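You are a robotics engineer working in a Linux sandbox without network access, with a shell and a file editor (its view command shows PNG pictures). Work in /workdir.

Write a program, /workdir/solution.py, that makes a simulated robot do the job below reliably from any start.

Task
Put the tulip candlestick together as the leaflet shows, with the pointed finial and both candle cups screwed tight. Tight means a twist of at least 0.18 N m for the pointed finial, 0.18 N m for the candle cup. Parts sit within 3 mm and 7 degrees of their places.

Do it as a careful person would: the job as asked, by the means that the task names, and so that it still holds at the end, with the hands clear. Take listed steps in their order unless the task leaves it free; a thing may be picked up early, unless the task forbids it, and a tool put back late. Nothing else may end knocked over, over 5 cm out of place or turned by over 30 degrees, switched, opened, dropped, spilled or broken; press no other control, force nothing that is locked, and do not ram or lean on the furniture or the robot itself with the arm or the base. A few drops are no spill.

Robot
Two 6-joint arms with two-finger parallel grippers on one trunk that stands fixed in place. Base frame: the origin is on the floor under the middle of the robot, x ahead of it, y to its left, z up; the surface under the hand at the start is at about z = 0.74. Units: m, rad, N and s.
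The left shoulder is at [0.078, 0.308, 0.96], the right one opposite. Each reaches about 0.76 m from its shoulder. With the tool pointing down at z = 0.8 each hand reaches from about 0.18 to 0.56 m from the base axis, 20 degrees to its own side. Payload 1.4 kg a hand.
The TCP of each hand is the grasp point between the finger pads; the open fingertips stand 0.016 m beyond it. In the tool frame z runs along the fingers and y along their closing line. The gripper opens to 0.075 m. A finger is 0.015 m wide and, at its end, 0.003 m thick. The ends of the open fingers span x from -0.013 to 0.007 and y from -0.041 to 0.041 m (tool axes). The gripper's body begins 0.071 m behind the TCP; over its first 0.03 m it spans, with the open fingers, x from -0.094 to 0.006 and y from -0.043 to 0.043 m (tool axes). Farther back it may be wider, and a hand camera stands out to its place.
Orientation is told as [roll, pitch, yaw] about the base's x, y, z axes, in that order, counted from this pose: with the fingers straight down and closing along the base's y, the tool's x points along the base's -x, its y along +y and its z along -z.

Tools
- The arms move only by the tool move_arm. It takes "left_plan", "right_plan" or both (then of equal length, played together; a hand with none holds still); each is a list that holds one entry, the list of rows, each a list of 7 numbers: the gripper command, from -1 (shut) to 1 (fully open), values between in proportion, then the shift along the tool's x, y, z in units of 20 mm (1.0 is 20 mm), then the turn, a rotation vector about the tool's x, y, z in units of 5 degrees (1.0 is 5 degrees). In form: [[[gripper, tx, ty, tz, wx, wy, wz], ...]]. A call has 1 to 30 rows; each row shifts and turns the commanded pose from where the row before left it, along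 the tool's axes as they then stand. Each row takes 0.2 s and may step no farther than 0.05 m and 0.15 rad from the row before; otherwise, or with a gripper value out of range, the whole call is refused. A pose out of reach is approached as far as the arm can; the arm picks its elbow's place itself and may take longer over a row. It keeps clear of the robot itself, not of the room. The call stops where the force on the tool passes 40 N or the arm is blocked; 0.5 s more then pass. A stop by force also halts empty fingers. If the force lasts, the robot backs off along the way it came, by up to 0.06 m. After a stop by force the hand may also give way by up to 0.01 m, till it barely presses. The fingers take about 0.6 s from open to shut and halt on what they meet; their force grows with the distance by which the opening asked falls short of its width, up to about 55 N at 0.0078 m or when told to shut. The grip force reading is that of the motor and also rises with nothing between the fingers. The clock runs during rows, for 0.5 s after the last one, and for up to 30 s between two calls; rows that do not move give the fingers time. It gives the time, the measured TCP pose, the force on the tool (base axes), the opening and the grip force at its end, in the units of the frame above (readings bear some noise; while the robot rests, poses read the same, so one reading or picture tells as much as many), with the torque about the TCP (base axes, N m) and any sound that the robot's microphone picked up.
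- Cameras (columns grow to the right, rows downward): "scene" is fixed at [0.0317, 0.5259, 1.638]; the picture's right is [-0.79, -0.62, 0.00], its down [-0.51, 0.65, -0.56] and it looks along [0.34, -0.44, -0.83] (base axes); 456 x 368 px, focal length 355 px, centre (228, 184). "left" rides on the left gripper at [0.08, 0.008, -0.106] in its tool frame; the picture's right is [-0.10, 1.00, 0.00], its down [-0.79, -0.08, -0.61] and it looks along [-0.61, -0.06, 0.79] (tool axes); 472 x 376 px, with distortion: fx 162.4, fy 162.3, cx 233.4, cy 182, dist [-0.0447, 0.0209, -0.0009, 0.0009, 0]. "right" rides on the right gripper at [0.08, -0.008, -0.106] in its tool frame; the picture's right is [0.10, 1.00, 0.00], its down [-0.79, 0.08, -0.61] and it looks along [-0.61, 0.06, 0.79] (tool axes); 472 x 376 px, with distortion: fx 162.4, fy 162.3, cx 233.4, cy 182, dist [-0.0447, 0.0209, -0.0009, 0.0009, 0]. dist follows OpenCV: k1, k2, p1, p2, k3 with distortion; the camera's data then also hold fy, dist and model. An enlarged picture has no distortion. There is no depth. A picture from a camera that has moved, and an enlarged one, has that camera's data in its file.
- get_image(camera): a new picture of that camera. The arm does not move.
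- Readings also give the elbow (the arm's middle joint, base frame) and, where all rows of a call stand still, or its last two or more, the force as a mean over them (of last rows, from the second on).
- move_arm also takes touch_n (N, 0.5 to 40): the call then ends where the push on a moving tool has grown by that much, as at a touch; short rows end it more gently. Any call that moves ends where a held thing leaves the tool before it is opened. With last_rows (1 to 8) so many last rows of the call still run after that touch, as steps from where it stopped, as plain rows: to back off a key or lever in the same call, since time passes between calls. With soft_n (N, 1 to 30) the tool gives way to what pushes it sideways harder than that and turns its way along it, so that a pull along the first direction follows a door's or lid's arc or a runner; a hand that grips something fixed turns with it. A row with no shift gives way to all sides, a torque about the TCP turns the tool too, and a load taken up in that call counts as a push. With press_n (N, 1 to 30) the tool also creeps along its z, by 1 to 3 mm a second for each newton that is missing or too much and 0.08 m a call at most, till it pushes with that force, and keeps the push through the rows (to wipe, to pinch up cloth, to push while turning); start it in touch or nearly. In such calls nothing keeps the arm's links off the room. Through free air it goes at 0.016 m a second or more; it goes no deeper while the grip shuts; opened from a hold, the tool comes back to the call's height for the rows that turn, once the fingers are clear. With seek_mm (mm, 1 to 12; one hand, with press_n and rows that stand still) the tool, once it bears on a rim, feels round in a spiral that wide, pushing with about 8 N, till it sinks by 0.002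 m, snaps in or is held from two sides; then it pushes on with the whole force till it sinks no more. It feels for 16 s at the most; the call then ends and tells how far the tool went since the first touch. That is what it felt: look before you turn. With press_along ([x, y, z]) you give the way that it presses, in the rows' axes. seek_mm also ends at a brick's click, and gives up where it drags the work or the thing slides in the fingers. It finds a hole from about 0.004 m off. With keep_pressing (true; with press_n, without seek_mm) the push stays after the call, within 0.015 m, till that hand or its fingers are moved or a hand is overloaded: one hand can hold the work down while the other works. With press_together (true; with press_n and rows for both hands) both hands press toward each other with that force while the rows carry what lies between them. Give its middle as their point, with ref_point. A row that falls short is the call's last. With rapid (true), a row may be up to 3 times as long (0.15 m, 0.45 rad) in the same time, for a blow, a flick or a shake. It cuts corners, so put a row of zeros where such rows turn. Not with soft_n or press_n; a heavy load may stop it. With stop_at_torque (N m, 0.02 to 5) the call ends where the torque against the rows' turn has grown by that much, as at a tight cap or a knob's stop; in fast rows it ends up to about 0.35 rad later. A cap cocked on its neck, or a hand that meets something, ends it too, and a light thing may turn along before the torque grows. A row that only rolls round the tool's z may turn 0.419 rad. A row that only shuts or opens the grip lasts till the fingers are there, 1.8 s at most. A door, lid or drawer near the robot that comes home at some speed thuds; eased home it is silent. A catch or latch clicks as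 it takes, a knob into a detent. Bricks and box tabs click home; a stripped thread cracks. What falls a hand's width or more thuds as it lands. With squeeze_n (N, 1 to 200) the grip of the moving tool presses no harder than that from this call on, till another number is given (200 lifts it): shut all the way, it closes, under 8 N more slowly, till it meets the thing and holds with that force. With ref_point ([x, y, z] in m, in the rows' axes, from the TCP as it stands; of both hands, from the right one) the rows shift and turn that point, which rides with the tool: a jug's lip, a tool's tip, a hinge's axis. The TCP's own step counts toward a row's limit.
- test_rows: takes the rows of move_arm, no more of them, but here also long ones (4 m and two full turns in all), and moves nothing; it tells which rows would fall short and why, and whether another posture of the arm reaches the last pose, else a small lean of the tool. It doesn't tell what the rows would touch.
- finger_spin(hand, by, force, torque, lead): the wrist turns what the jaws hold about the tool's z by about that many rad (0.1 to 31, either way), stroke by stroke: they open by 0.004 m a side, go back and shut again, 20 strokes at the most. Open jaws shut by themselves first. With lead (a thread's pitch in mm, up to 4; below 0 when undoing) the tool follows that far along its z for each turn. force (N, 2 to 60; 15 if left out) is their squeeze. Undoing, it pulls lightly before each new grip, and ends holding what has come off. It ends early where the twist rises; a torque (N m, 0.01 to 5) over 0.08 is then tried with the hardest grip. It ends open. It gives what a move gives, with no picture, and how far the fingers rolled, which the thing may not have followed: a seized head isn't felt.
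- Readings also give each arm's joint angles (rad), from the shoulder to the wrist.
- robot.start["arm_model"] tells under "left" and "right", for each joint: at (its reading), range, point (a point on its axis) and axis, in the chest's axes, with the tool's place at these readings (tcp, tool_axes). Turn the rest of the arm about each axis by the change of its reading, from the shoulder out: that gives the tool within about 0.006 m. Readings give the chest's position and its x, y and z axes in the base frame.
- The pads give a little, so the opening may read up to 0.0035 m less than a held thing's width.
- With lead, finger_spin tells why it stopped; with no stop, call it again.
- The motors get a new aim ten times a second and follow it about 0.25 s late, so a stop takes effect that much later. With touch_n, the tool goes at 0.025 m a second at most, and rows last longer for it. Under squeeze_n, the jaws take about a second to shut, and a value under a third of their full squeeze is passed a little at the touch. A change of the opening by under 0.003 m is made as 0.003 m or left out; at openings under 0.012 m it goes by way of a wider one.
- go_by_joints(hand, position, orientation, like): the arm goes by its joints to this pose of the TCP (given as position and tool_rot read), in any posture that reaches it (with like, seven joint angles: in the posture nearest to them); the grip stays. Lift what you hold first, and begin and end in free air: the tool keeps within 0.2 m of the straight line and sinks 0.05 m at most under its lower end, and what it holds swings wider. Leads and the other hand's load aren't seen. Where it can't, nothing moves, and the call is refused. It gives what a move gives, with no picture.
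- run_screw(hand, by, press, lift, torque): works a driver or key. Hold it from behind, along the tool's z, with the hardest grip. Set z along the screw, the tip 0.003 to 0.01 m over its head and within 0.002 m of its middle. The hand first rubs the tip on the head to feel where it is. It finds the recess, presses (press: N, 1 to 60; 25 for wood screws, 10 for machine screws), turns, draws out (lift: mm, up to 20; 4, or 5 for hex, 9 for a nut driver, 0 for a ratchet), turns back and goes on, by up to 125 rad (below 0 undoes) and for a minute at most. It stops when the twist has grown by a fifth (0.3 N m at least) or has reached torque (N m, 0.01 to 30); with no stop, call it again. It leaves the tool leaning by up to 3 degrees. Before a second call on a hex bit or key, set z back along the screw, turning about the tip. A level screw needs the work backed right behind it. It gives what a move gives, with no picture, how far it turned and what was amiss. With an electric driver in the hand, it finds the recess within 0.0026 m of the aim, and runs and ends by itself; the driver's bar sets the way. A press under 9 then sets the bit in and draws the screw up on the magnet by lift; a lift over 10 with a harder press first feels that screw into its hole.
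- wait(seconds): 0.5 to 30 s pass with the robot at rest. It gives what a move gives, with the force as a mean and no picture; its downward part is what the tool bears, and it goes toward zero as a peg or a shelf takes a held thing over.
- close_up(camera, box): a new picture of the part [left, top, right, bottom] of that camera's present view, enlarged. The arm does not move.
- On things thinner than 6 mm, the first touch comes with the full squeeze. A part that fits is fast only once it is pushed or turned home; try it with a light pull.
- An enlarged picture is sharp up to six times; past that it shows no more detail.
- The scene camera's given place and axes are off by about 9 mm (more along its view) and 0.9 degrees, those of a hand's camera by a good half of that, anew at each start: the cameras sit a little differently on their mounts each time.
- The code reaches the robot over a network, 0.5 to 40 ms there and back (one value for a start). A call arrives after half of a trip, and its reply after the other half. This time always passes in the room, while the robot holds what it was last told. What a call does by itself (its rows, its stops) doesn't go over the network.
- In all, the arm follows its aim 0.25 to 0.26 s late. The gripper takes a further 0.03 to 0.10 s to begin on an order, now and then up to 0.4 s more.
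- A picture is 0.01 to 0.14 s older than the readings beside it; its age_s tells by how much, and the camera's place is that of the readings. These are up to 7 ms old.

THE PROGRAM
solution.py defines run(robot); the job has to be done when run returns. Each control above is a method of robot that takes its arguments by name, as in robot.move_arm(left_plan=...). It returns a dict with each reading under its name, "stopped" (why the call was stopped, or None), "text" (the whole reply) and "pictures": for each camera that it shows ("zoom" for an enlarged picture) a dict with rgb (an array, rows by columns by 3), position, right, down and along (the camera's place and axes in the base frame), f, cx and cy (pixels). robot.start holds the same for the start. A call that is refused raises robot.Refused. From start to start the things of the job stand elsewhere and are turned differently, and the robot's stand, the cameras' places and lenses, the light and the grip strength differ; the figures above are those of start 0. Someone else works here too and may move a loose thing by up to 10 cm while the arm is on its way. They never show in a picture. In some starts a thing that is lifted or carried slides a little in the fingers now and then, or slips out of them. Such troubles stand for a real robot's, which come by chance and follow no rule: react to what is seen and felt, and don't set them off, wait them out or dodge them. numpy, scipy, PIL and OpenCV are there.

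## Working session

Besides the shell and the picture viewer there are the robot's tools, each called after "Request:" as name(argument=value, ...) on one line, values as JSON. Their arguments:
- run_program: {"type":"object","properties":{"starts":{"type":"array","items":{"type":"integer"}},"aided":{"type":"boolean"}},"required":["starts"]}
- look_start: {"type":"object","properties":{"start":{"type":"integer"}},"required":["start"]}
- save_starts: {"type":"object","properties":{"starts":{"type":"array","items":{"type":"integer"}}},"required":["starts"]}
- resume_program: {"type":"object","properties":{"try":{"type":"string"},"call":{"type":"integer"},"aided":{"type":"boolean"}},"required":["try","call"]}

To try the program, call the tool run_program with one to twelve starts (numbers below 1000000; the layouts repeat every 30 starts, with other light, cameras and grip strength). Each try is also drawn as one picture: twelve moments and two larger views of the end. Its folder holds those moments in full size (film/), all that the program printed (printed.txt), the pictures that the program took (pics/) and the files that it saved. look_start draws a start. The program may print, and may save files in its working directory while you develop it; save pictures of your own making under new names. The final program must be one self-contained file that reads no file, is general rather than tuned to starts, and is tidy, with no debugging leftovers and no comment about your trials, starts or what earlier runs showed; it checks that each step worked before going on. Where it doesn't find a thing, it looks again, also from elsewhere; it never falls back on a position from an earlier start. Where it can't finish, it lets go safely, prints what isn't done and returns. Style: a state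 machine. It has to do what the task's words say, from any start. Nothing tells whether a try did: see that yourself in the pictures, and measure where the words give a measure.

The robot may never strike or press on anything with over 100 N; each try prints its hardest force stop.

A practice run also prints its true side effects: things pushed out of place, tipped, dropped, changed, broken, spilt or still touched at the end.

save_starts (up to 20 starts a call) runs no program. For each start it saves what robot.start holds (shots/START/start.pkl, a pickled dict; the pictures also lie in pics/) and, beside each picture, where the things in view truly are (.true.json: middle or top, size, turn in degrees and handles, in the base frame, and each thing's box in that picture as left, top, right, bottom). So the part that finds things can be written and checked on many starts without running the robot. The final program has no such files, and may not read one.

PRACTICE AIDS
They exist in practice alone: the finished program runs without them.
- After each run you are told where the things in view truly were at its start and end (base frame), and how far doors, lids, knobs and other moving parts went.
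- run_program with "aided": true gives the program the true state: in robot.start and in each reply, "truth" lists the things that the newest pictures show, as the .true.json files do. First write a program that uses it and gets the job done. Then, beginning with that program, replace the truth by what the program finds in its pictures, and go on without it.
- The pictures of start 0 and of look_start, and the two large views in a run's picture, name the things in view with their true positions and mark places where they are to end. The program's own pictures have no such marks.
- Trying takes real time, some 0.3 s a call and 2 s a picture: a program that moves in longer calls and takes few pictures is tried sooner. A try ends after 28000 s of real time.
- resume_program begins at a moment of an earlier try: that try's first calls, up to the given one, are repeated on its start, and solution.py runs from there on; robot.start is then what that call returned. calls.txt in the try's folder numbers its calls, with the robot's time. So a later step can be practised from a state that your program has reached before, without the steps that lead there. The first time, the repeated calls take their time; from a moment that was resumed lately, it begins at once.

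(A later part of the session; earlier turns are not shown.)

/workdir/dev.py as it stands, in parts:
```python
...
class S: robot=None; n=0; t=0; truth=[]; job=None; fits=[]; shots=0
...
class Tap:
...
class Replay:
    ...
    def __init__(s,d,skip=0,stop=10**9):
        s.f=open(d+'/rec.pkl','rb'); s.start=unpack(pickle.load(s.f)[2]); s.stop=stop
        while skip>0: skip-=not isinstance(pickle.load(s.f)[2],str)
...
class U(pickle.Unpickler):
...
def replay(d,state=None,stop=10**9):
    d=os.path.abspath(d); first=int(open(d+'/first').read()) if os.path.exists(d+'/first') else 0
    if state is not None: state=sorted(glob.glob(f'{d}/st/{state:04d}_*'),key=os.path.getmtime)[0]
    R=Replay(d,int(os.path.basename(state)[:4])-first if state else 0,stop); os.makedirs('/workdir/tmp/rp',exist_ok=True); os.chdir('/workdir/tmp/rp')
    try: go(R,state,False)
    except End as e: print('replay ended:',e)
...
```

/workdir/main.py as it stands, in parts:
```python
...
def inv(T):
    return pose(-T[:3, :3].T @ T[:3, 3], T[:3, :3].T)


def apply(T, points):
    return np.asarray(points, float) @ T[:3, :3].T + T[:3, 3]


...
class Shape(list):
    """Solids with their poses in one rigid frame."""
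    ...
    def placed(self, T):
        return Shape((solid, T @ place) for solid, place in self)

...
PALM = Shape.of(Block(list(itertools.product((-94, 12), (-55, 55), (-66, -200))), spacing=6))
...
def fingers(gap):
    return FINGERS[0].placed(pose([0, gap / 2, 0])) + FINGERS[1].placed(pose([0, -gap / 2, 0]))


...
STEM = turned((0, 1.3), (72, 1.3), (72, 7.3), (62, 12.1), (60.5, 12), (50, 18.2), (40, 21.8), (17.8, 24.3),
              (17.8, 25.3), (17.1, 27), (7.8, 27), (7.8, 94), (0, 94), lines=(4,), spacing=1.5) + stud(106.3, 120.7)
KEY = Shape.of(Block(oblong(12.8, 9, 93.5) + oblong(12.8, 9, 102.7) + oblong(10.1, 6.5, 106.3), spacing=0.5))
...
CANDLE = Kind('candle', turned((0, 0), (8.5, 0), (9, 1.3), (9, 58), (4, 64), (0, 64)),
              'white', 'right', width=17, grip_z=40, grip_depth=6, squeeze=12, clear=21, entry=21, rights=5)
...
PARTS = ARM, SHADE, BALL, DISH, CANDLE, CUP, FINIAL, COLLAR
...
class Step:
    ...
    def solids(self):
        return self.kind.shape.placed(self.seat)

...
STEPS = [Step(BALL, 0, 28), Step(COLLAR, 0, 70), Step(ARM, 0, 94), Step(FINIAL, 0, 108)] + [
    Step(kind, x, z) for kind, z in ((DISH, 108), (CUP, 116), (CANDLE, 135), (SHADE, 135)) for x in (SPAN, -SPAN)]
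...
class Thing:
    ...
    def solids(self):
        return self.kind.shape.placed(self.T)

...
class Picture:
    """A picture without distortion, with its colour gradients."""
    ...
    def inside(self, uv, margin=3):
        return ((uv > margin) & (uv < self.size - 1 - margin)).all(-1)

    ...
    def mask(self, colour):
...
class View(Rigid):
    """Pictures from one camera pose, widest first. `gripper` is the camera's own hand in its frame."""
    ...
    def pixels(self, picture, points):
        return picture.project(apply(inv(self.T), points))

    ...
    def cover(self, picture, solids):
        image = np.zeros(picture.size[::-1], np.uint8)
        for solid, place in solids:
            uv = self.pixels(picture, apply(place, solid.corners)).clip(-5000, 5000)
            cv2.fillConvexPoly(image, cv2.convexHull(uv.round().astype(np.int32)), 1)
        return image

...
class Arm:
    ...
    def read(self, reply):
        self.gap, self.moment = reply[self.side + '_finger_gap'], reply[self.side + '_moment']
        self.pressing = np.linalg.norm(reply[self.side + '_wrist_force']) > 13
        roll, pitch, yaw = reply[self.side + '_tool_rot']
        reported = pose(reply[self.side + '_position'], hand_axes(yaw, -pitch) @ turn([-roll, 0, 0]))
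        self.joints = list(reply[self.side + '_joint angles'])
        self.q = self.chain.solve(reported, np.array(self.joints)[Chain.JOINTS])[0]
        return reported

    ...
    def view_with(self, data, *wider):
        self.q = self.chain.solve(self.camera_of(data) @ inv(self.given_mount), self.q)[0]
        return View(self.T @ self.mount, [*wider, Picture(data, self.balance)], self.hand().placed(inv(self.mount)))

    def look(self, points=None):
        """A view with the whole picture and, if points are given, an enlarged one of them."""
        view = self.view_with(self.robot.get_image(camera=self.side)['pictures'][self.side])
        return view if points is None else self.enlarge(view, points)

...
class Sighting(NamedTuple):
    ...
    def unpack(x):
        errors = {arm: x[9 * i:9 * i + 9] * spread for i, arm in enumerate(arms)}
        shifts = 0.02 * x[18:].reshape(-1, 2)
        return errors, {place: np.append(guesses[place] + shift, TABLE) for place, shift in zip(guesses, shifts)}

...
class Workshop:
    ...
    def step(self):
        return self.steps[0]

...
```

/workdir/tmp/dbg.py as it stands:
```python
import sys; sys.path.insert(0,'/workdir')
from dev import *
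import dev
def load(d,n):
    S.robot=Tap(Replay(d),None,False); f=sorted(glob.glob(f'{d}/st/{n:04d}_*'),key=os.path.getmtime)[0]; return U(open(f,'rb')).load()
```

```bash
cd /workdir && cat src/c_vision.py
```

```text
# ---------------------------------------------------------------- vision

class Picture:
    """A picture without distortion, with its colour gradients."""
    OPPONENT = np.array([[0.33, 0.34, 0.33], [1.0, -1.0, 0.0], [0.5, 0.5, -1.0]], np.float32)

    def __init__(self, data, balance=(1, 1, 1)):
        self.f, self.centre = data['f'], np.array([data['cx'], data['cy']]) - 0.5
        rgb, self.dist = np.asarray(data['rgb']), data.get('dist')
        if self.dist is not None:
            lens = np.array([[self.f, 0, self.centre[0]], [0, data['fy'], self.centre[1]], [0, 0, 1]])
            plain = lens.copy()
            plain[1, 1] = self.f
            rgb = cv2.undistort(rgb, lens, np.array(self.dist, float), None, plain)
        self.rgb = rgb.astype(np.float32) * np.array(balance, np.float32)
        self.size = np.array(rgb.shape[1::-1])
        colour = cv2.GaussianBlur(self.rgb @ self.OPPONENT.T, (0, 0), 0.9)
        self.gx = cv2.Sobel(colour, cv2.CV_32F, 1, 0, scale=0.125)
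        self.gy = cv2.Sobel(colour, cv2.CV_32F, 0, 1, scale=0.125)
        self.maps = self.masks = None

    def project(self, points):
        return points[..., :2] / np.maximum(points[..., 2:], 1e-3) * self.f + self.centre

    def distorted(self, uv):
        square = (((uv - self.centre) / self.f) ** 2).sum(-1, keepdims=True)
        return self.centre + 0.5 + (uv - self.centre) * (1 + self.dist[0] * square + self.dist[1] * square ** 2)

    def inside(self, uv, margin=3):
        return ((uv > margin) & (uv < self.size - 1 - margin)).all(-1)

    @staticmethod
    def sample(image, uv):
        uv = uv.astype(np.float32)
        return cv2.remap(image, uv[..., 0], uv[..., 1], cv2.INTER_LINEAR)

    def mask(self, colour):
        if self.masks is None:
            hue, sat, value = cv2.split(cv2.cvtColor(cv2.GaussianBlur(self.rgb, (0, 0), 0.8), cv2.COLOR_RGB2HSV))
            hue = (hue + 90) % 360 - 90
            thick, broad = [cv2.morphologyEx(self.rgb[..., 2], cv2.MORPH_OPEN, np.ones((n, n))) for n in (3, 15)]
            shiny = (sat > 0.47) | (sat > 0.3) & (value > 200)
            self.masks = {name: found.astype(np.float32) for name, found in dict(
                brass=(hue > 25) & (hue < 68) & (value > 25) & shiny | (value > 215),
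                red=(hue > -60) & (value > 20) & ((hue < 5) & (sat > 0.1) | (hue < 18) & (sat > 0.4)),
                white=(sat < 0.17) * ((thick - broad) / 40).clip(0, 1),
                tray=(hue > 25) & (hue < 65) & (sat > 0.14) & (sat < 0.45) & (value > 35),
                green=(hue > 85) & (hue < 200) & (sat > 0.07) & (value > 35)).items()}
        return self.masks[colour]

    def edges_across(self, uv, normal, reach):
        """For each point the strongest edges along its normal: offsets in pixels and qualities from 0 to 1."""
        steps = np.arange(-reach - 1, reach + 2)
        where = uv[:, None] + steps[None, :, None] * normal[:, None]
        gx, gy = self.sample(self.gx, where), self.sample(self.gy, where)
        nx, ny = normal[:, None, None, 0], normal[:, None, None, 1]
        across, along = np.linalg.norm(gx * nx + gy * ny, axis=2), np.linalg.norm(gy * nx - gx * ny, axis=2)
        before, here, after = across[:, :-2], across[:, 1:-1], across[:, 2:]
        strength = np.where((here >= before) & (here > after), here - 2 * along[:, 1:-1], 0).clip(0)
        offset = steps[1:-1] + (0.5 * (after - before) / np.maximum(2 * here - before - after, 1e-6)).clip(-1, 1)
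        best = np.argsort(-strength, axis=1)[:, :4]
        strength = np.take_along_axis(strength, best, 1)
        return np.take_along_axis(offset, best, 1), strength ** 2 / (strength ** 2 + 9)

    def edge_maps(self):
        """At half size, for eight directions: how much more of an edge there is than round about."""
        if self.maps is None:
            maps = []
            for angle in np.arange(8) * np.pi / 8:
                c, s = np.float32(np.cos(angle)), np.float32(np.sin(angle))
                strength = (np.linalg.norm(self.gx * c + self.gy * s, axis=2)
                            - 1.5 * np.linalg.norm(self.gy * c - self.gx * s, axis=2)).clip(0)
                quality = cv2.dilate(strength ** 2 / (strength ** 2 + 16), np.ones((3, 3)))
                quality = cv2.GaussianBlur(quality, (0, 0), 1.2)
                maps.append((quality - 0.7 * cv2.blur(quality, (17, 17)))[::2, ::2])
            self.maps = np.array(maps)
        return self.maps


class Rigid:
    """Something whose pose a fit may change, with its uncertainty in mm and degrees."""

    def __init__(self, T, side=FIXED, up=FIXED, tilt=FIXED, yaw=FIXED):
        self.T = T
        self.loosen(side, up, tilt, yaw)

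    def loosen(self, side=FIXED, up=FIXED, tilt=FIXED, yaw=FIXED):
        self.weight = 1 / np.array([side * MM, side * MM, up * MM, tilt * DEG, tilt * DEG, yaw * DEG]) ** 2
        return self


class Body(Rigid):
    """A shape to be fitted. After a fit, `support` is the share of its visible edges that the pictures show."""

    def __init__(self, shape, T, *spread):
        super().__init__(T, *spread)
        self.shape, self.support, self.count, self.score = shape, 0.0, 0, 0.0

    def solids(self):
        return self.shape.placed(self.T)


class View(Rigid):
    """Pictures from one camera pose, widest first. `gripper` is the camera's own hand in its frame."""

    def __init__(self, T, pictures, gripper):
        super().__init__(T)
        self.pictures, self.gripper = pictures, gripper

    def pixels(self, picture, points):
        return picture.project(apply(inv(self.T), points))

    def sight(self, solids, screens, pictures):
        """Per picture the visible edge points, their pixels and normals, and how far they move per metre."""
        eye, axes = self.T[:3, 3], self.T[:3, :3]
        rows = solids.outline(eye)
        local = (rows[:, :3] - eye) @ axes
        screens = solids + screens + self.gripper.placed(self.T)
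        left = local[:, 2] > 0.02
        for picture in pictures[::-1]:
            uv = picture.project(local)
            inside = left & picture.inside(uv)
            left &= ~inside
            stride = np.maximum(1, np.round(2.5 * local[:, 2] / (picture.f * rows[:, 9])))
            use = np.flatnonzero(inside & (np.arange(len(rows)) % stride == 0))
            probe = rows[use, :3] + 0.15 * MM * rows[use, 6:9] + 0.3 * MM * unit(eye - rows[use, :3])
            use = use[~screens.hides(probe, eye)]
            if len(use) > 2:
                plane = np.cross(local[use], rows[use, 3:6] @ axes)
                plane /= np.maximum(np.linalg.norm(plane[:, :2], axis=1, keepdims=True), 1e-12)
                yield picture, rows[use, :3], uv[use], plane[:, :2], plane * picture.f / local[use, 2:] @ axes.T

    def slide(self, solids, reach, screens=Shape()):
        """The sideways shift, up to `reach`, that lays the outline best on the picture, and its score."""
        for picture, points, uv, normal, _ in self.sight(solids, screens, self.pictures[-1:]):
            depth = apply(inv(self.T), points.mean(0))[2]
            n = int(min(60, reach * picture.f / depth / 2)) + 1
            maps = np.pad(picture.edge_maps(), ((0, 0), (n, n + 1), (n, n + 1)))
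            bins = np.round(np.arctan2(normal[:, 1], normal[:, 0]) / np.pi * 8).astype(int) % 8
            total = np.zeros((2 * n + 1, 2 * n + 1), np.float32)
            for b, (u, v) in zip(bins, np.round(uv / 2).astype(int)):
                total += maps[b, v:v + 2 * n + 1, u:u + 2 * n + 1]
            v, u = np.unravel_index(total.argmax(), total.shape)
            return self.T[:3, :2] @ (np.array([u, v]) - n) * 2 * depth / picture.f, total.max() / (len(uv) + 10)
        return np.zeros(3), 0.0

    def cover(self, picture, solids):
        image = np.zeros(picture.size[::-1], np.uint8)
        for solid, place in solids:
            uv = self.pixels(picture, apply(place, solid.corners)).clip(-5000, 5000)
            cv2.fillConvexPoly(image, cv2.convexHull(uv.round().astype(np.int32)), 1)
        return image

    def colour_match(self, solids, colour):
        """How much more the colour fills the shape than its surroundings, and the share of it in view."""
        picture = self.pictures[0]
        shape, free = self.cover(picture, solids), self.cover(picture, self.gripper.placed(self.T)) == 0
        inner = (shape > 0) & free
        outer = (cv2.dilate(shape, np.ones((13, 13))) > cv2.dilate(shape, np.ones((5, 5)))) & free
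        if inner.sum() < 10 or outer.sum() < 10:
            return 0.0, 0.0
        framed = picture.inside(self.pixels(picture, solids.corners()), 0).mean()
        mask = picture.mask(colour)
        return mask[inner].mean() - mask[outer].mean(), framed * inner.sum() / shape.sum()


FINE = (10, 9), (6, 9), (4, 9), (3, 9)
COARSE = (5, 1), (3, 1), *FINE


def fit(bodies, views, screens=Shape(), passes=COARSE):
    """Moves bodies and views, each within its uncertainty, until the edges agree with the pictures.

    A pass is the search range in pixels and the number of each view's pictures that it uses.
    """
    items = bodies + views
    weight = np.concatenate([item.weight for item in items])
    total = np.zeros(len(weight))
    for reach, levels in passes:
        centres = [body.T[:3, 3] for body in bodies] + [bodies[0].T[:3, 3]] * len(views)
        found = []
        for (b, body), (v, view) in itertools.product(enumerate(bodies), enumerate(views, len(bodies))):
            others = sum((other.solids() for other in bodies if other is not body), screens)
            for picture, points, uv, normal, pull in view.sight(body.solids(), others, view.pictures[:levels]):
                J = np.zeros((len(uv), len(weight)))
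                for k, sign in ((b, 1), (v, -1)):
                    J[:, 6 * k:6 * k + 6] = sign * np.hstack([pull, np.cross(points - centres[k], pull)])
                found.append((J, *picture.edges_across(uv, normal, reach), np.full(len(uv), b)))
        if not found:
            continue
        J, offset, quality, owner = [np.concatenate(column) for column in zip(*found)]
        step = np.zeros(len(weight))
        for width in np.geomspace(reach / 2, max(0.7, reach / 6), 8):
            miss = offset - (J @ step)[:, None]
            like = quality * np.exp(-0.5 * (miss / width) ** 2)
            like /= (like.sum(1, keepdims=True) + 0.3) * 8 * width ** 2
            step += np.linalg.solve((J.T * like.sum(1)) @ J + np.diag(weight),
                                    J.T @ (like * miss).sum(1) - weight * (total + step))
        total += step
        for item, change, centre in zip(items, step.reshape(-1, 6), centres):
            item.T = moved(item.T, change, centre)
        agreement = (quality * np.exp(-0.5 * (offset - (J @ step)[:, None]) ** 2)).max(1)
        for b, body in enumerate(bodies):
            body.count = (owner == b).sum()
            body.support = agreement[owner == b].sum() / (body.count + 5)
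    return bodies[0]


def best_fit(shape, starts, spread, view, reach, screens=Shape(), level=False):
    """The best of the fits from the given poses, each first slid across the picture (`level`: at one height)."""
    results = []
    for T in starts:
        shift, score = view.slide(shape.placed(T), reach, screens)
        if level:
            ray = apply(T, shape.corners().mean(0)) + shift - view.T[:3, 3]
            shift = shift - ray * shift[2] / ray[2]
        results.append((score, pose(shift) @ T))
    results.sort(key=lambda result: -result[0])
    bodies = [fit([Body(shape, T, *spread)], [view], screens, FINE) for _, T in results[:3 + len(results) // 30]]
    return max(bodies, key=lambda body: body.support)
```

```bash
cd /workdir && python3 - <<'E'
import cv2,numpy as np
d='runs/040_start73/pics/'
ims=[cv2.imread(d+f) for f in ['1200_right.png','1214_right.png','1220_right.png','1254_right.png','1262_right.png','1278_right.png']]
im=np.vstack([np.hstack(ims[:3]),np.hstack(ims[3:])]); cv2.imwrite('tmp/m.png',im)
E
sed -n 470,512p runs/040_start73/log.txt | grep -vE "creep|settle|TEXT" | cut -c1-170
```

```text
[1049 1073s] == next_step candle real 2289
[1049 1073s] == search candle real 2289
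[1055 1086s]   exam candle [ 443.1 -198.8  745.2] tilt 0 sup 0.51 score 0.44 n 234 err[-6.1  1.1 -0.8]
[1056 1086s]   exam candle [ 427.7 -310.1  744.5] tilt 0 sup 0.50 score 0.48 n 223 err[-3.4  1.1 -1.5]
[1057 1086s]   exam candle [ 449.1 -126.8  754.7] tilt 89 sup 0.12 score 0.00 n 218 err[-31.9  73.1 -23. ]
[1058 1086s]   exam candle [ 258.8 -247.4  749. ] tilt 90 sup 0.31 score 0.36 n 196 err[-171.6   31.6  -29.1]
[1058 1086s] loose [('shade', 537, -318), ('shade', 546, -207), ('candle', 443, -200), ('candle', 428, -310)]
[1058 1086s] == fetch candle real 2305
[1062 1090s]   exam candle [ 426.  -310.4  743.9] tilt 0 sup 0.49 score 0.44 n 224 err[-5.1  0.7 -2.1]
[1062 1090s]   exam candle [ 475.4 -311.   752.7] tilt 47 sup 0.64 score 0.65 n 202 err[21.   0.2 -3.4]
[1062 1090s] SETBACK the candle lies otherwise than it seemed [('candle', [449, -200, 778], 0), ('candle', [431, -311, 778], 0)]
Setback: the candle lies otherwise than it seemed
[1062 1090s] == recover candle real 2314
[1067 1098s] == review candle real 2323
[1069 1102s] watch left [-142.3  249.6  118.2] q [ 26. -39. 143.  28.  65. -22.]
[1071 1106s] watch right [ -55.5 -285.8  116.1] q [ 18. -16. 128.  37.  49. -47.]
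[1075 1106s]   review 17 sup 0.48 n 3368 [336.9  22.1 740. ] yaw 79.1
[1075 1106s] == next_step candle real 2336
[1075 1106s] == fetch candle real 2336
[1079 1113s]   exam candle [ 443.8 -199.2  744.2] tilt 0 sup 0.60 score 0.53 n 225 err[-5.3  0.7 -1.8]
[1079 1113s]   exam candle [ 444.1 -199.1  743.8] tilt 0 sup 0.61 score 0.54 n 225 err[-5.   0.9 -2.2]
[1086 1121s]   exam candle [ 443.2 -198.7  744.2] tilt 0 sup 0.67 score 0.58 n 218 err[-5.9  1.3 -1.8]
[1092 1126s]   exam candle [ 442.7 -198.2  744.4] tilt 0 sup 0.68 score 0.58 n 217 err[-6.4  1.8 -1.6]
[1094 1129s] took candle gap 17.0 miss [-0.7 -0.5  1. ] pitch 20 load [0.2 0.  3.6] lean 20
[1095 1131s] == place candle real 2374
[1097 1134s] watch left [-207.3  236.1  124.9] q [ -2. -50. 134.  55.  53. -38.]
[1103 1140s]   meas [-5.2  2.1 48.2] lean0.8 sup 0.64/0.48 dp [0.3 0.  0.2] w [ 1.3 -0.5  1. ] true[-5.7  1.9 48. ] tilt0 foot[346.  16.]y-102.0
[1111 1145s]   meas [ 0.1  0.1 21.2] lean0.9 sup 0.60/0.47 dp [ 0.2 -0.2 -0.3] w [ 1.7 -0.6  1.9] true[ 0.3 -0.1 21. ] tilt1 foot[346.  16.]y-102.0
[1117 1149s]   meas [0.8 0.4 0.2] lean0.5 sup 0.47/0.43 dp [ 0.2  0.4 -0.5] w [1.3 0.1 2.1] true[ 0.3 -0.1  0. ] tilt0 foot[346.  16.]y-102.0
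[1119 1152s] == check candle real 2418
[1123 1152s]   meas [ 0.7  0.2 -0.4] lean0.5 sup 0.57/0.44 dp [-0.9  0.3  0.6] w [-0.5  0.1  3. ] true[ 0.3 -0.1  0. ] tilt0 foot[346.  16.]y-102.0
[1123 1152s] == step_done candle real 2421
[1123 1152s] == next_step candle real 2421
[1123 1152s] == fetch candle real 2421
[1127 1158s]   exam candle [ 489.1 -308.3  752.5] tilt 46 sup 0.31 score 0.27 n 221 err[35.1  2.4 -3.2]
[1127 1158s] SETBACK the candle is not where it was [('candle', [364, 100, 907], 0), ('candle', [431, -311, 778], 0)]
Setback: the candle is not where it was
```

View /workdir/tmp/m.png

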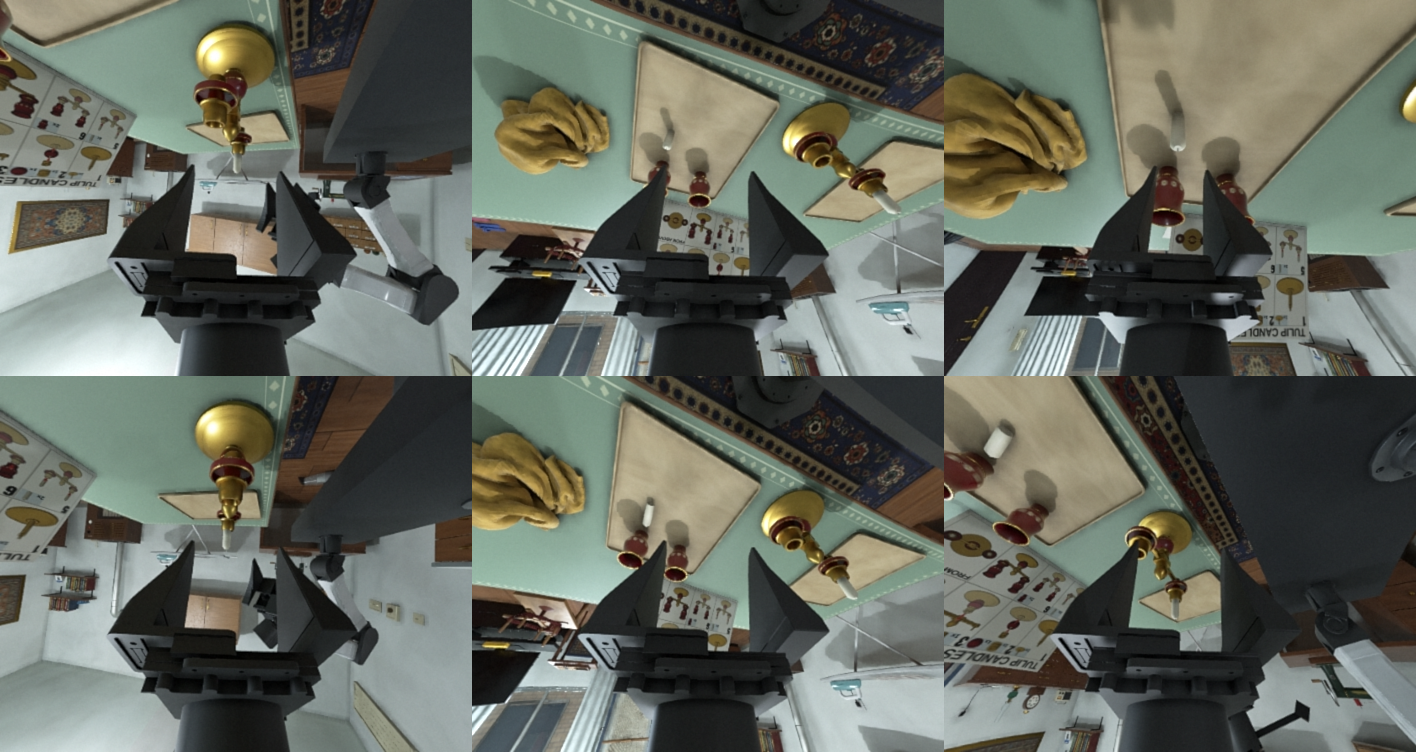

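```bash
cd /workdir && cat > tmp/cd.py <<'E'
import sys; sys.path.insert(0,'/workdir/tmp')
from dbg import *
import main as M
d,n,stop=sys.argv[1],int(sys.argv[2]),int(sys.argv[3])
old=M.likely_poses; K=[]
def lp(view,kind,spots,most,known=Shape(),tilts=(0,)):
    r=old(view,kind,spots,most,known,tilts); p=view.pictures[0]
    size = int(5 * min(kind.radius, kind.height) * p.f / 0.35)
    unknown = cv2.dilate(view.cover(p, known + view.gripper.placed(view.T)), np.ones((5, 5))) == 0
    on_table = cv2.blur(0.8 * p.mask('green') + p.mask('tray'), (size, size))
    c=p.mask(kind.colour)*unknown*on_table
    im=p.rgb.clip(0,255).astype(np.uint8)[...,::-1].copy()
    for T in r:
        u,v=view.pixels(p,apply(T,kind.middle)); cv2.circle(im,(int(u),int(v)),6,(0,0,255),1)
    K.append(np.hstack([im,cv2.cvtColor((p.mask(kind.colour)*255).astype(np.uint8),8),cv2.cvtColor((c*255).clip(0,255).astype(np.uint8),8)])[:260])
    cv2.imwrite('/workdir/tmp/m.png',np.vstack(K[:4])); return r
M.likely_poses=lp
dev.replay(d,n,stop)
E
python3 tmp/cd.py runs/040_start73 1195 1228 | cut -c1-150 | tail -20
```

```text
[1195 0s] == search candle real 0
[1195 0s] PLAN {10: ('carry', 0.3691801664500496), 9: ('lift', 0.7031048958230021), 8: ('lift', 0.7003496099854756)}
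[1201 1242s]   exam candle [ 252.7 -307.5  753.1] tilt 84 sup 0.37 score 0.32 n 211 err[-212.3   36.3    1.5] tilt90
[1202 1242s]   exam candle [ 251.8 -259.3  752.9] tilt 84 sup 0.37 score 0.30 n 197 err[-213.1   84.5    1.3] tilt90
[1203 1242s]   exam candle [264.8 202.6 749.6] tilt 83 sup 0.37 score 0.35 n 204 err[-100.1  134.4 -153.7]
[1203 1242s] loose [('shade', 537, -318), ('shade', 546, -207)]
[1209 1249s]   exam candle [ 226.  -270.1  754.4] tilt 94 sup 0.43 score 0.26 n 234 err[-237.8   73.8   -2.7] tilt90
[1210 1249s]   exam candle [ 227.2 -150.3  755.1] tilt 92 sup 0.49 score 0.34 n 205 err[-237.1  129.7   -0.8] tilt90
[1211 1249s]   exam candle [ 227.1 -174.6  748.6] tilt 89 sup 0.40 score 0.25 n 232 err[-236.7  169.4   -6. ] tilt90
[1211 1249s] loose [('shade', 537, -318), ('shade', 546, -207)]
[1217 1256s]   exam candle [ 217.5 -161.3  755.2] tilt 90 sup 0.29 score 0.19 n 199 err[-245.7  118.7    0.3] tilt90
[1218 1256s]   exam candle [ 603.3 -188.   754.6] tilt 92 sup 0.29 score 0.13 n 149 err[142.5 155.8  -1.3] tilt90
[1219 1256s]   exam candle [ 615.  -302.   749.9] tilt 92 sup 0.27 score 0.10 n 163 err[157.   41.4  -6.3] tilt90
[1219 1256s] loose [('shade', 537, -318), ('shade', 546, -207)]
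[1225 1265s]   exam candle [ 411.6 -191.1  754.7] tilt 92 sup 0.61 score 0.51 n 25 err[-52.   88.9  -1.1] tilt90
[1226 1265s]   exam candle [ 265.9 -120.9  752.5] tilt 89 sup 0.37 score 0.32 n 222 err[ -97.9 -188.9 -153.7]
[1227 1265s]   exam candle [445.5 -72.5 749. ] tilt 90 sup 0.22 score 0.06 n 11 err[  57.5 -151.3 -158. ]
[1227 1265s] loose [('shade', 537, -318), ('shade', 546, -207), ('candle', 412, -191)]
[1227 1265s] == fetch candle real 5
replay ended: stop
```

View /workdir/tmp/m.png

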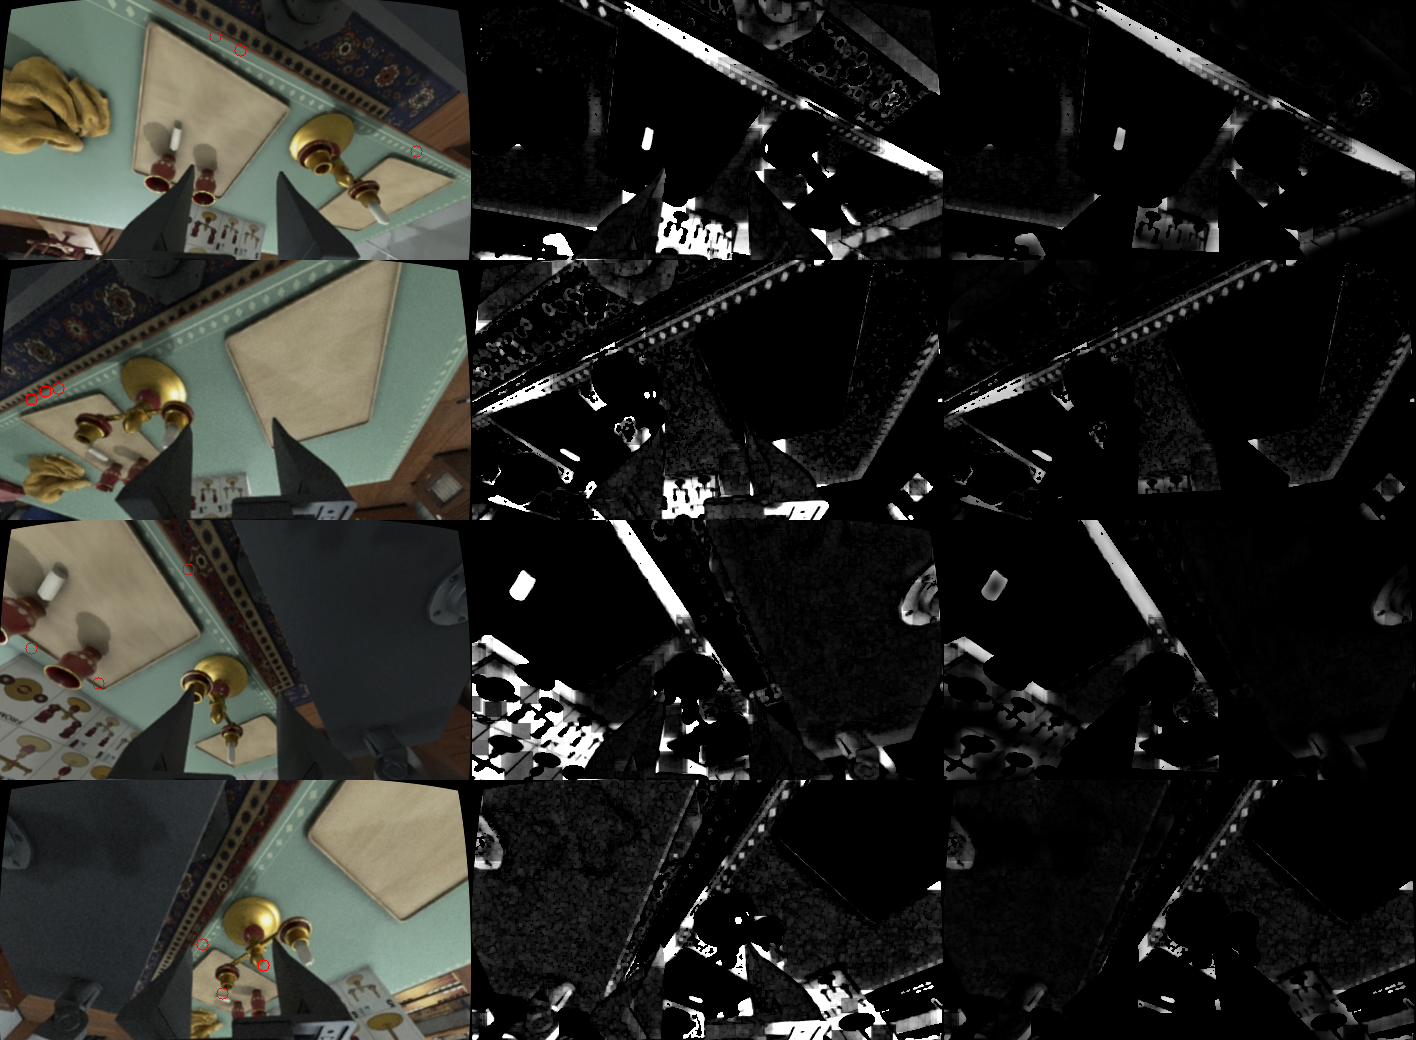

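```bash
cd /workdir && grep -A400 "DROPPED candle" runs/040_start72/log.txt | grep -E "SETBACK|exam|loose|took" | head -24 | cut -c1-170; echo; grep -A400 "DROPPED finial" runs/040_start77/log.txt | grep -E "SETBACK|exam|took|creep|settle" | head -44 | cut -c1-170
```

```text
[1108 1163s] SETBACK injected drop candle [('candle', [408, -82, 772], 0), ('candle', [374, -337, 778], 0)]
[1142 1201s]   exam candle [620.8 -96.7 749.3] tilt 89 sup 0.33 score 0.23 n 180 err[219.9  16.4 -22.1]
[1143 1201s]   exam candle [ 626.1 -104.8  749.1] tilt 90 sup 0.28 score 0.14 n 219 err[210.4 -53.8 -23.1]
[1144 1201s]   exam candle [649.1 -89.2 749.5] tilt 90 sup 0.36 score 0.28 n 153 err[248.7  23.9 -22.4]
[1144 1201s] loose [('shade', 476, -336), ('candle', 372, -345), ('shade', 468, -225)]
[1150 1207s]   exam candle [516.4 360.2 754.8] tilt 90 sup 0.24 score 0.13 n 210 err[136.2 458.  -16.9]
[1151 1207s]   exam candle [ 480.9 -111.8  749.1] tilt 91 sup 0.15 score 0.04 n 224 err[104.9 -28.9 -23.4]
[1152 1207s]   exam candle [417.7   9.7 748.9] tilt 90 sup 0.48 score 0.36 n 10 err[ 18.4  60.9 -23.3]
[1152 1207s] loose [('shade', 476, -336), ('candle', 372, -345), ('shade', 468, -225)]
[1158 1214s]   exam candle [ 376.7 -339.3  745.3] tilt 0 sup 0.64 score 0.61 n 237 err[ 2.5 -2.2 -0.7]
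[1159 1214s]   exam candle [172.3 347.5 740.8] tilt 2 sup 0.48 score 0.48 n 220 err[-235.4  428.6    0.8]
[1160 1214s]   exam candle [172.9 304.8 741. ] tilt 1 sup 0.41 score 0.38 n 218 err[-234.8  387.2    1. ]
[1161 1214s]   exam candle [174.  226.6 739.4] tilt 1 sup 0.42 score 0.35 n 222 err[-233.7  309.1   -0.7]
[1161 1214s] loose [('shade', 476, -336), ('candle', 372, -345), ('shade', 468, -225), ('candle', 172, 347)]
[1166 1220s]   exam candle [185.3 322.9 740.3] tilt 0 sup 0.05 score 0.03 n 220 err[-222.7  404.9    0.3]
[1166 1220s]   exam candle [194.6 378.4 785.7] tilt 134 sup 0.51 score 0.43 n 201 err[-209.5  437.9   -8.7]
[1166 1220s] SETBACK the candle is not where it was [('candle', [408, -82, 772], 0), ('candle', [374, -337, 778], 0)]
[1199 1253s]   exam candle [646.8   5.5 749.4] tilt 90 sup 0.27 score 0.16 n 102 err[246.4 118.6 -22.5]
[1200 1253s]   exam candle [ 640.  -154.6  749.8] tilt 86 sup 0.32 score 0.17 n 224 err[237.8 -41.2 -20.3]
[1201 1253s]   exam candle [650.5 -87.6 749.1] tilt 91 sup 0.33 score 0.18 n 150 err[250.6  25.4 -23.2]
[1201 1253s] loose [('shade', 476, -336), ('candle', 372, -345), ('shade', 468, -225)]
[1207 1259s]   exam candle [552.6 356.5 754.9] tilt 88 sup 0.23 score 0.10 n 142 err[137.  407.4 -16. ]
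[1208 1259s]   exam candle [581.2 374.4 749.3] tilt 90 sup 0.29 score 0.30 n 145 err[171.9 424.4 -22.5]
[1209 1259s]   exam candle [526.7 264.5 755.7] tilt 90 sup 0.35 score 0.22 n 198 err[115.1 314.7 -16.2]

[491 422s] SETBACK injected drop finial [('finial', [372, 169, 755], 89)]
[519 456s]   exam finial [349.2 185.1 750.7] tilt 85 sup 0.71 score 0.76 n 219 err[ 0.2  7.6 -2.3] tilt84
[520 456s]   exam finial [349.4 185.1 750.6] tilt 85 sup 0.73 score 0.78 n 219 err[ 0.3  7.6 -2.3] tilt84
[521 456s]   exam finial [596.8 594.9 751.1] tilt 88 sup 0.21 score 0.04 n 236 err[248.8 424.1  -3.1] tilt84
[525 462s]   exam finial [345.5 182.5 751.6] tilt 84 sup 0.78 score 0.83 n 142 err[-3.6  4.8 -1.2] tilt84
[525 462s]   exam finial [344.7 183.1 757.1] tilt 89 sup 0.61 score 0.66 n 156 err[-4.4  5.3  2.5] tilt84
[532 472s]    creep True -0.6 -2.2 -0.9 | -2.6 -1.0 -0.9 | -0.2 -1.6 0.4 | 0.4 -0.9 0.3 | 0.5 -1.0 0.8 | 0.3 -1.0 0.6
[534 472s]   exam finial [345.8 184.7 753.6] tilt 85 sup 0.79 score 0.84 n 213 err[-3.3  7.1  0.5] tilt84
[539 478s]    creep False 0.9 -2.8 2.6 | 1.0 -2.7 2.6 | 0.8 -2.4 2.7 | 1.1 -2.3 2.6 | 1.1 -2.3 2.5
[541 478s]   exam finial [346.1 185.7 752.8] tilt 85 sup 0.81 score 0.86 n 214 err[-3.   8.1 -0.4] tilt84
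[543 480s]    settle l [ 2.5 -3.1  6.8] 0.8
[543 480s] SETBACK something keeps the hand from the finial [('finial', [370, 171, 755], 84)]
[560 502s]   exam finial [346.3 185.2 752.5] tilt 85 sup 0.78 score 0.83 n 146 err[-2.8  7.6 -0.5] tilt84
[560 502s]   exam finial [346.4 185.1 751.9] tilt 84 sup 0.78 score 0.83 n 141 err[-2.7  7.6 -0.8] tilt84
[565 510s]    creep True -1.5 0.7 -2.1 | -0.6 1.0 -1.0 | 2.5 0.1 -0.0 | 0.0 0.3 -0.9
[567 510s]   exam finial [345.5 183.4 753.8] tilt 85 sup 0.75 score 0.80 n 214 err[-3.7  5.8  0.7] tilt84
[573 517s]    creep False -0.2 1.3 -1.4 | 0.6 0.6 2.5 | 0.5 0.5 2.1 | 0.6 0.4 2.1 | 0.2 0.0 1.9 | 0.6 1.6 2.0
[575 517s]   exam finial [345.5 183.7 753.5] tilt 85 sup 0.77 score 0.82 n 214 err[-3.6  6.1  0.4] tilt84
[579 521s]    settle l [0.7 0.5 1.9] 0.2
[580 527s] SETBACK the fingers did not close on the finial [('finial', [370, 171, 755], 84)]
[600 554s]   exam finial [346.7 181.9 752.2] tilt 85 sup 0.78 score 0.83 n 217 err[-2.2  5.1 -0.8] tilt84
[600 554s]   exam finial [346.5 182.  752.8] tilt 85 sup 0.76 score 0.81 n 217 err[-2.4  5.2 -0.3] tilt84
[605 562s]    creep True -1.4 1.2 -0.0 | -4.0 1.6 -0.9 | -0.1 0.2 -1.5 | 0.0 -0.3 0.4
[607 562s]   exam finial [346.1 182.5 752.5] tilt 85 sup 0.71 score 0.76 n 226 err[-2.8  5.7 -0.4] tilt84
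[610 565s]    creep True 0.8 -0.2 0.3 | -1.4 -0.3 -0.1 | -1.6 1.0 0.2
[612 565s]   exam finial [346.5 183.3 752.6] tilt 85 sup 0.66 score 0.71 n 229 err[-2.4  6.6 -0.3] tilt84
[612 565s]    settle l [-1.9 -0.2  0.4] 0.3
[613 571s] SETBACK the fingers did not close on the finial [('finial', [370, 170, 755], 84)]
[633 597s]   exam finial [346.1 180.8 751.7] tilt 85 sup 0.74 score 0.79 n 225 err[-2.6  5.7 -1.3] tilt84
[633 597s]   exam finial [345.7 181.  752. ] tilt 85 sup 0.74 score 0.79 n 225 err[-3.   5.8 -1. ] tilt84
[638 605s]    creep True 0.0 0.3 -0.8 | 1.1 -1.0 0.6 | -0.2 -0.3 0.2 | -0.3 0.2 -0.9
[640 605s]   exam finial [345.7 182.1 752.4] tilt 84 sup 0.71 score 0.76 n 212 err[-3.   7.1 -0.5] tilt84
[643 608s]    creep True 1.1 -0.5 0.1 | 1.6 -1.2 1.4 | 0.3 -0.5 0.8
[645 608s]   exam finial [345.5 182.  752.3] tilt 84 sup 0.67 score 0.72 n 213 err[-3.2  6.9 -0.6] tilt84
[645 608s]    settle l [ 0.1 -0.3  1.3] 0.2
[646 614s] SETBACK the fingers did not close on the finial [('finial', [370, 169, 755], 84)]
[718 682s]   exam finial [346.7 181.  751.6] tilt 84 sup 0.76 score 0.81 n 229 err[-1.9  7.2 -1.3] tilt84
[718 682s]   exam finial [346.4 181.1 752.2] tilt 85 sup 0.75 score 0.80 n 230 err[-2.3  7.4 -0.7] tilt84
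[723 690s]    creep True 0.5 1.2 -1.1 | 0.6 -0.1 1.3 | -0.6 0.6 0.3 | -1.4 1.0 -1.7
[725 690s]   exam finial [345.7 180.5 752.1] tilt 85 sup 0.68 score 0.73 n 223 err[-2.9  6.7 -0.8] tilt84
[731 697s]    creep False -2.1 2.4 -1.0 | -2.7 1.7 1.5 | -2.6 2.2 1.6 | -2.9 1.9 2.2 | -2.9 1.5 2.3 | -2.8 1.3 2.1
[733 697s]   exam finial [345.5 179.3 751.6] tilt 85 sup 0.68 score 0.73 n 224 err[-3.2  5.5 -1.3] tilt84
[734 698s]    settle l [-2.4  2.7  2.6] 1.1
[734 698s] SETBACK something keeps the hand from the finial [('finial', [370, 169, 755], 84)]
```

```bash
cd /workdir && python3 - <<'E'
import cv2,numpy as np,glob
fs=[f for f in sorted(glob.glob('runs/040_start77/ov/*exam_finial.jpg')) if int(f.split('/')[-1][:4])>500][:18]
ims=[]
for f in fs:
    im=cv2.resize(cv2.imread(f),(266,212),interpolation=cv2.INTER_AREA); cv2.putText(im,f.split('/')[-1][:4],(3,200),0,0.5,(0,255,255),1); ims.append(im)
cv2.imwrite('tmp/m.png',np.vstack([np.hstack(ims[i:i+6]) for i in range(0,18,6)]))
E
```

```text
(no output)
```

View /workdir/tmp/m.png

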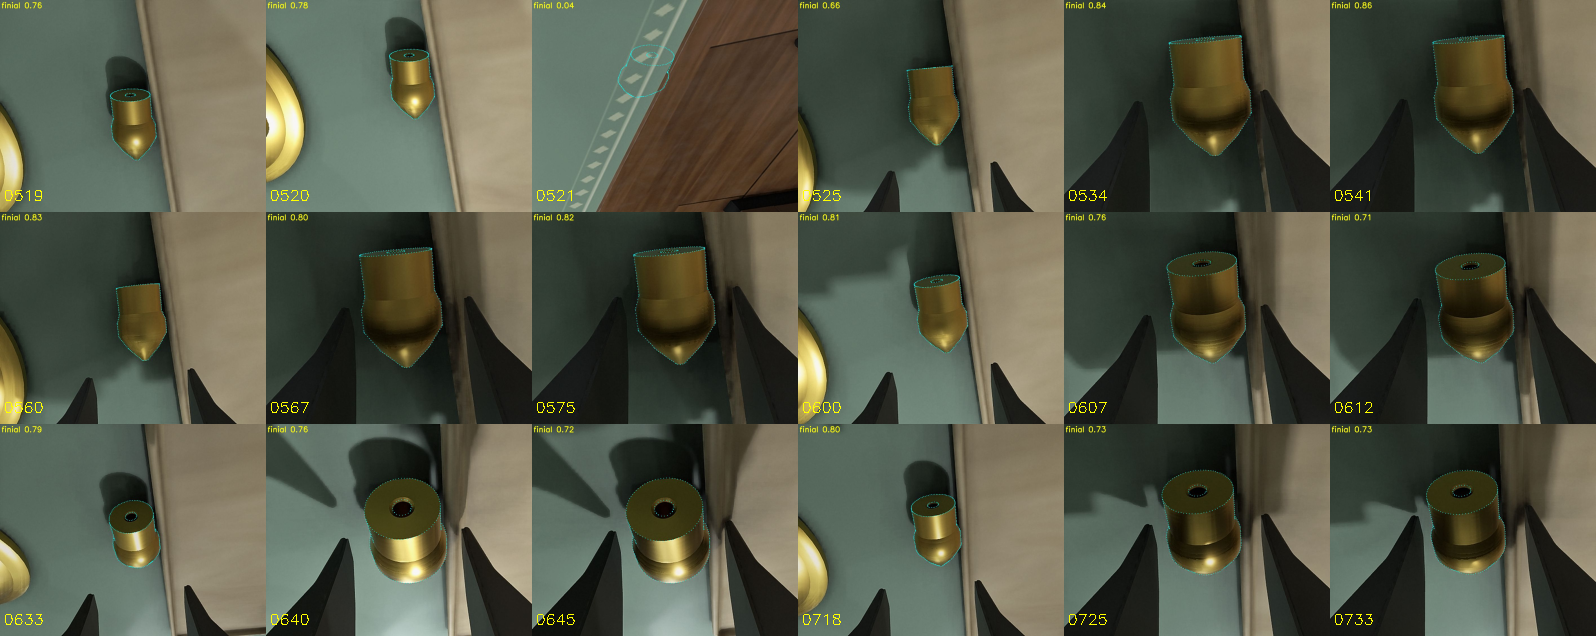

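```bash
cd /workdir && for d in runs/0[2-4]*; do [ -f $d/log.txt ] && n=$(grep -c "== search candle real" $d/log.txt) && [ $n -gt 0 ] && echo -n "$d:$n "; done; echo; nproc; grep -n "TABLE\b\|TRAY\b\|RIM\b\|CLOTH" src/a_head.py; cat > tmp/mkset.py <<'E'
import sys; sys.path.insert(0,'/workdir/tmp')
from dbg import *
d=sys.argv[1]; first=int(open(d+'/first').read()) if os.path.exists(d+'/first') else 0
sts=sorted((int(os.path.basename(f)[:4]),os.path.getmtime(f),f) for f in glob.glob(d+'/st/*'))
S.robot=Tap(Replay(d),None,False)
f=open(d+'/rec.pkl','rb'); pickle.load(f); n=first; out=[]; cur=None; truth=[]; allt={}
while True:
    try: name,kw,r=pickle.load(f)
    except EOFError: break
    if isinstance(r,str): continue
    n+=1
    if r.get('truth'): truth=r['truth']
    if name!='get_image': continue
    st=[s for s in sts if s[0]<n][-1][2]
    if not st.endswith(('search.pkl','find_parts.pkl')): continue
    if st!=cur:
        cur=st; j=U(open(st,'rb')).load(); cnt=0
    cnt+=1
    if cnt>12 or len(out)>40: continue
    kind=j.step.kind if 'search' in st else CANDLE
    arm=j.arms[kw['camera']=='right']; r=unpack(r); 
    if 'search' not in st and arm.side=='left': continue
    arm.gap=r.get(arm.side+'_finger_gap',arm.gap); data=r['pictures'][kw['camera']]; v=arm.view_with(data)
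    known=[(t.kind.name,t.T) for t in j.loose if t.kind is not kind]
    out.append(dict(run=d,n=n,state=os.path.basename(st),kind=kind.name,data=data,balance=arm.balance,T=v.T,mount=arm.mount,gap=arm.gap,shoulder=arm.shoulder,known=known,foot=j.foot,built=[STEPS.index(s) for s in j.built],truth=truth))
os.makedirs('tmp/set',exist_ok=True); pickle.dump(out,open('tmp/set/'+os.path.basename(d)+'.pkl','wb')); print(d,len(out))
E
ls -d runs/0[2-4]*/ | while read d; do [ -f $d/rec.pkl ] && [ -d $d/st ] && echo ${d%/}; done | xargs -P 6 -n1 sh -c 'python3 tmp/mkset.py $0 2>&1 | tail -1' | cut -c1-90 | sed 's/runs.//' | tr '\n' ';'
```

```text
runs/031_start41:1 runs/040_start72:2 runs/040_start73:12 runs/040_start74:1 runs/040_start76:2 runs/040_start78:2 runs/040_start81:7 
2
19:TABLE = 0.74
20:TRAY = TABLE + 6 * MM   # height of the trays' floors
21:RIM = 8 * MM            # height of their rims over the floors
22:CLOTH = np.array([108.0, 130.0, 115.0])   # colour of the tablecloth in a balanced picture
022_start17 0;024_start17 0;023_start17 0;020_start8 3;020_start17 1;025_start17 0;026_start0 3;029_start4 4;030_start36 2;026_start8 3;030_start35 2;029_start3 9;030_start37 2;031_start41 7;030_start39 3;031_start40 2;031_start42 4;031_start43 4;031_start44 2;031_start45 4;031_start46 0;033_start48 2;031_start67 7;033_start46 6;033_start49 4;033_start50 5;033_start53 3;033_start51 4;033_start52 3;033_start54 6;033_start55 3;033_start56 2;033_start57 5;033_start58 2;035_start59 2;035_start60 4;035_start61 3;035_start64 3;035_start62 5;035_start63 2;035_start65 4;038_start1022 1;035_start66 2;040_start70 7;040_start72 12;040_start74 7;040_start75 5;040_start71 41;040_start73 41;040_start76 12;040_start77 5;040_start78 10;040_start79 6;040_start80 5;040_start81 41;
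```

```bash
cd /workdir && cat > tmp/ds.py <<'E'
import sys; sys.path.insert(0,'/workdir')
from dev import *
import main as M
KINDS={k.name:k for k in PARTS}
def items(kind=None,mod=M):
    for f in sorted(glob.glob('/workdir/tmp/set/*.pkl')):
        for e in pickle.load(open(f,'rb')):
            if kind and e['kind']!=kind: continue
            v=View(e['T'],[Picture(e['data'],e['balance'])],(fingers(e['gap'])+PALM).placed(inv(e['mount'])))
            known=sum((KINDS[n].shape.placed(T) for n,T in e['known']),sum((STEPS[i].solids() for i in e['built']),STEM+KEY).placed(e['foot']))
            tr=[t for t in e['truth'] if t['name'].endswith(e['kind']) and t['centre'][2]<0.83]
            yield e,v,known,tr
E
cat > tmp/hs.py <<'E'
from ds import *
rows=[];tiles=[]
for e,v,known,tr in items('candle'):
    p=v.pictures[0]; hsv=cv2.cvtColor(cv2.GaussianBlur(p.rgb,(0,0),0.8),cv2.COLOR_RGB2HSV); free=v.cover(p,known+v.gripper.placed(v.T))==0
    for t in tr:
        c=np.array(t['centre']); uv=v.pixels(p,c)
        if not p.inside(uv,16) or np.hypot(*(c-e['shoulder'])[:2])>0.62: continue
        u,w=uv.round().astype(int)
        if not free[w,u]: continue
        m=p.mask('white')[w-14:w+14,u-14:u+14]; h=hsv[w-14:w+14,u-14:u+14][m>0.5]
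        im=cv2.resize(p.rgb[w-16:w+16,u-16:u+16].clip(0,255).astype(np.uint8)[...,::-1],(96,96),interpolation=cv2.INTER_CUBIC)
        if len(h): cv2.putText(im,f'{np.median(h[:,0]):.0f} {np.median(h[:,1]):.2f}',(1,10),0,0.4,(0,255,255),1)
        tiles.append(im)
tiles=tiles[::max(1,len(tiles)//96)][:112]
while len(tiles)%16: tiles.append(tiles[0]*0)
cv2.imwrite('tmp/m.png',np.vstack([np.hstack(tiles[i:i+16]) for i in range(0,len(tiles),16)])); print(len(tiles))
E
python3 tmp/hs.py
```

```text
112
```

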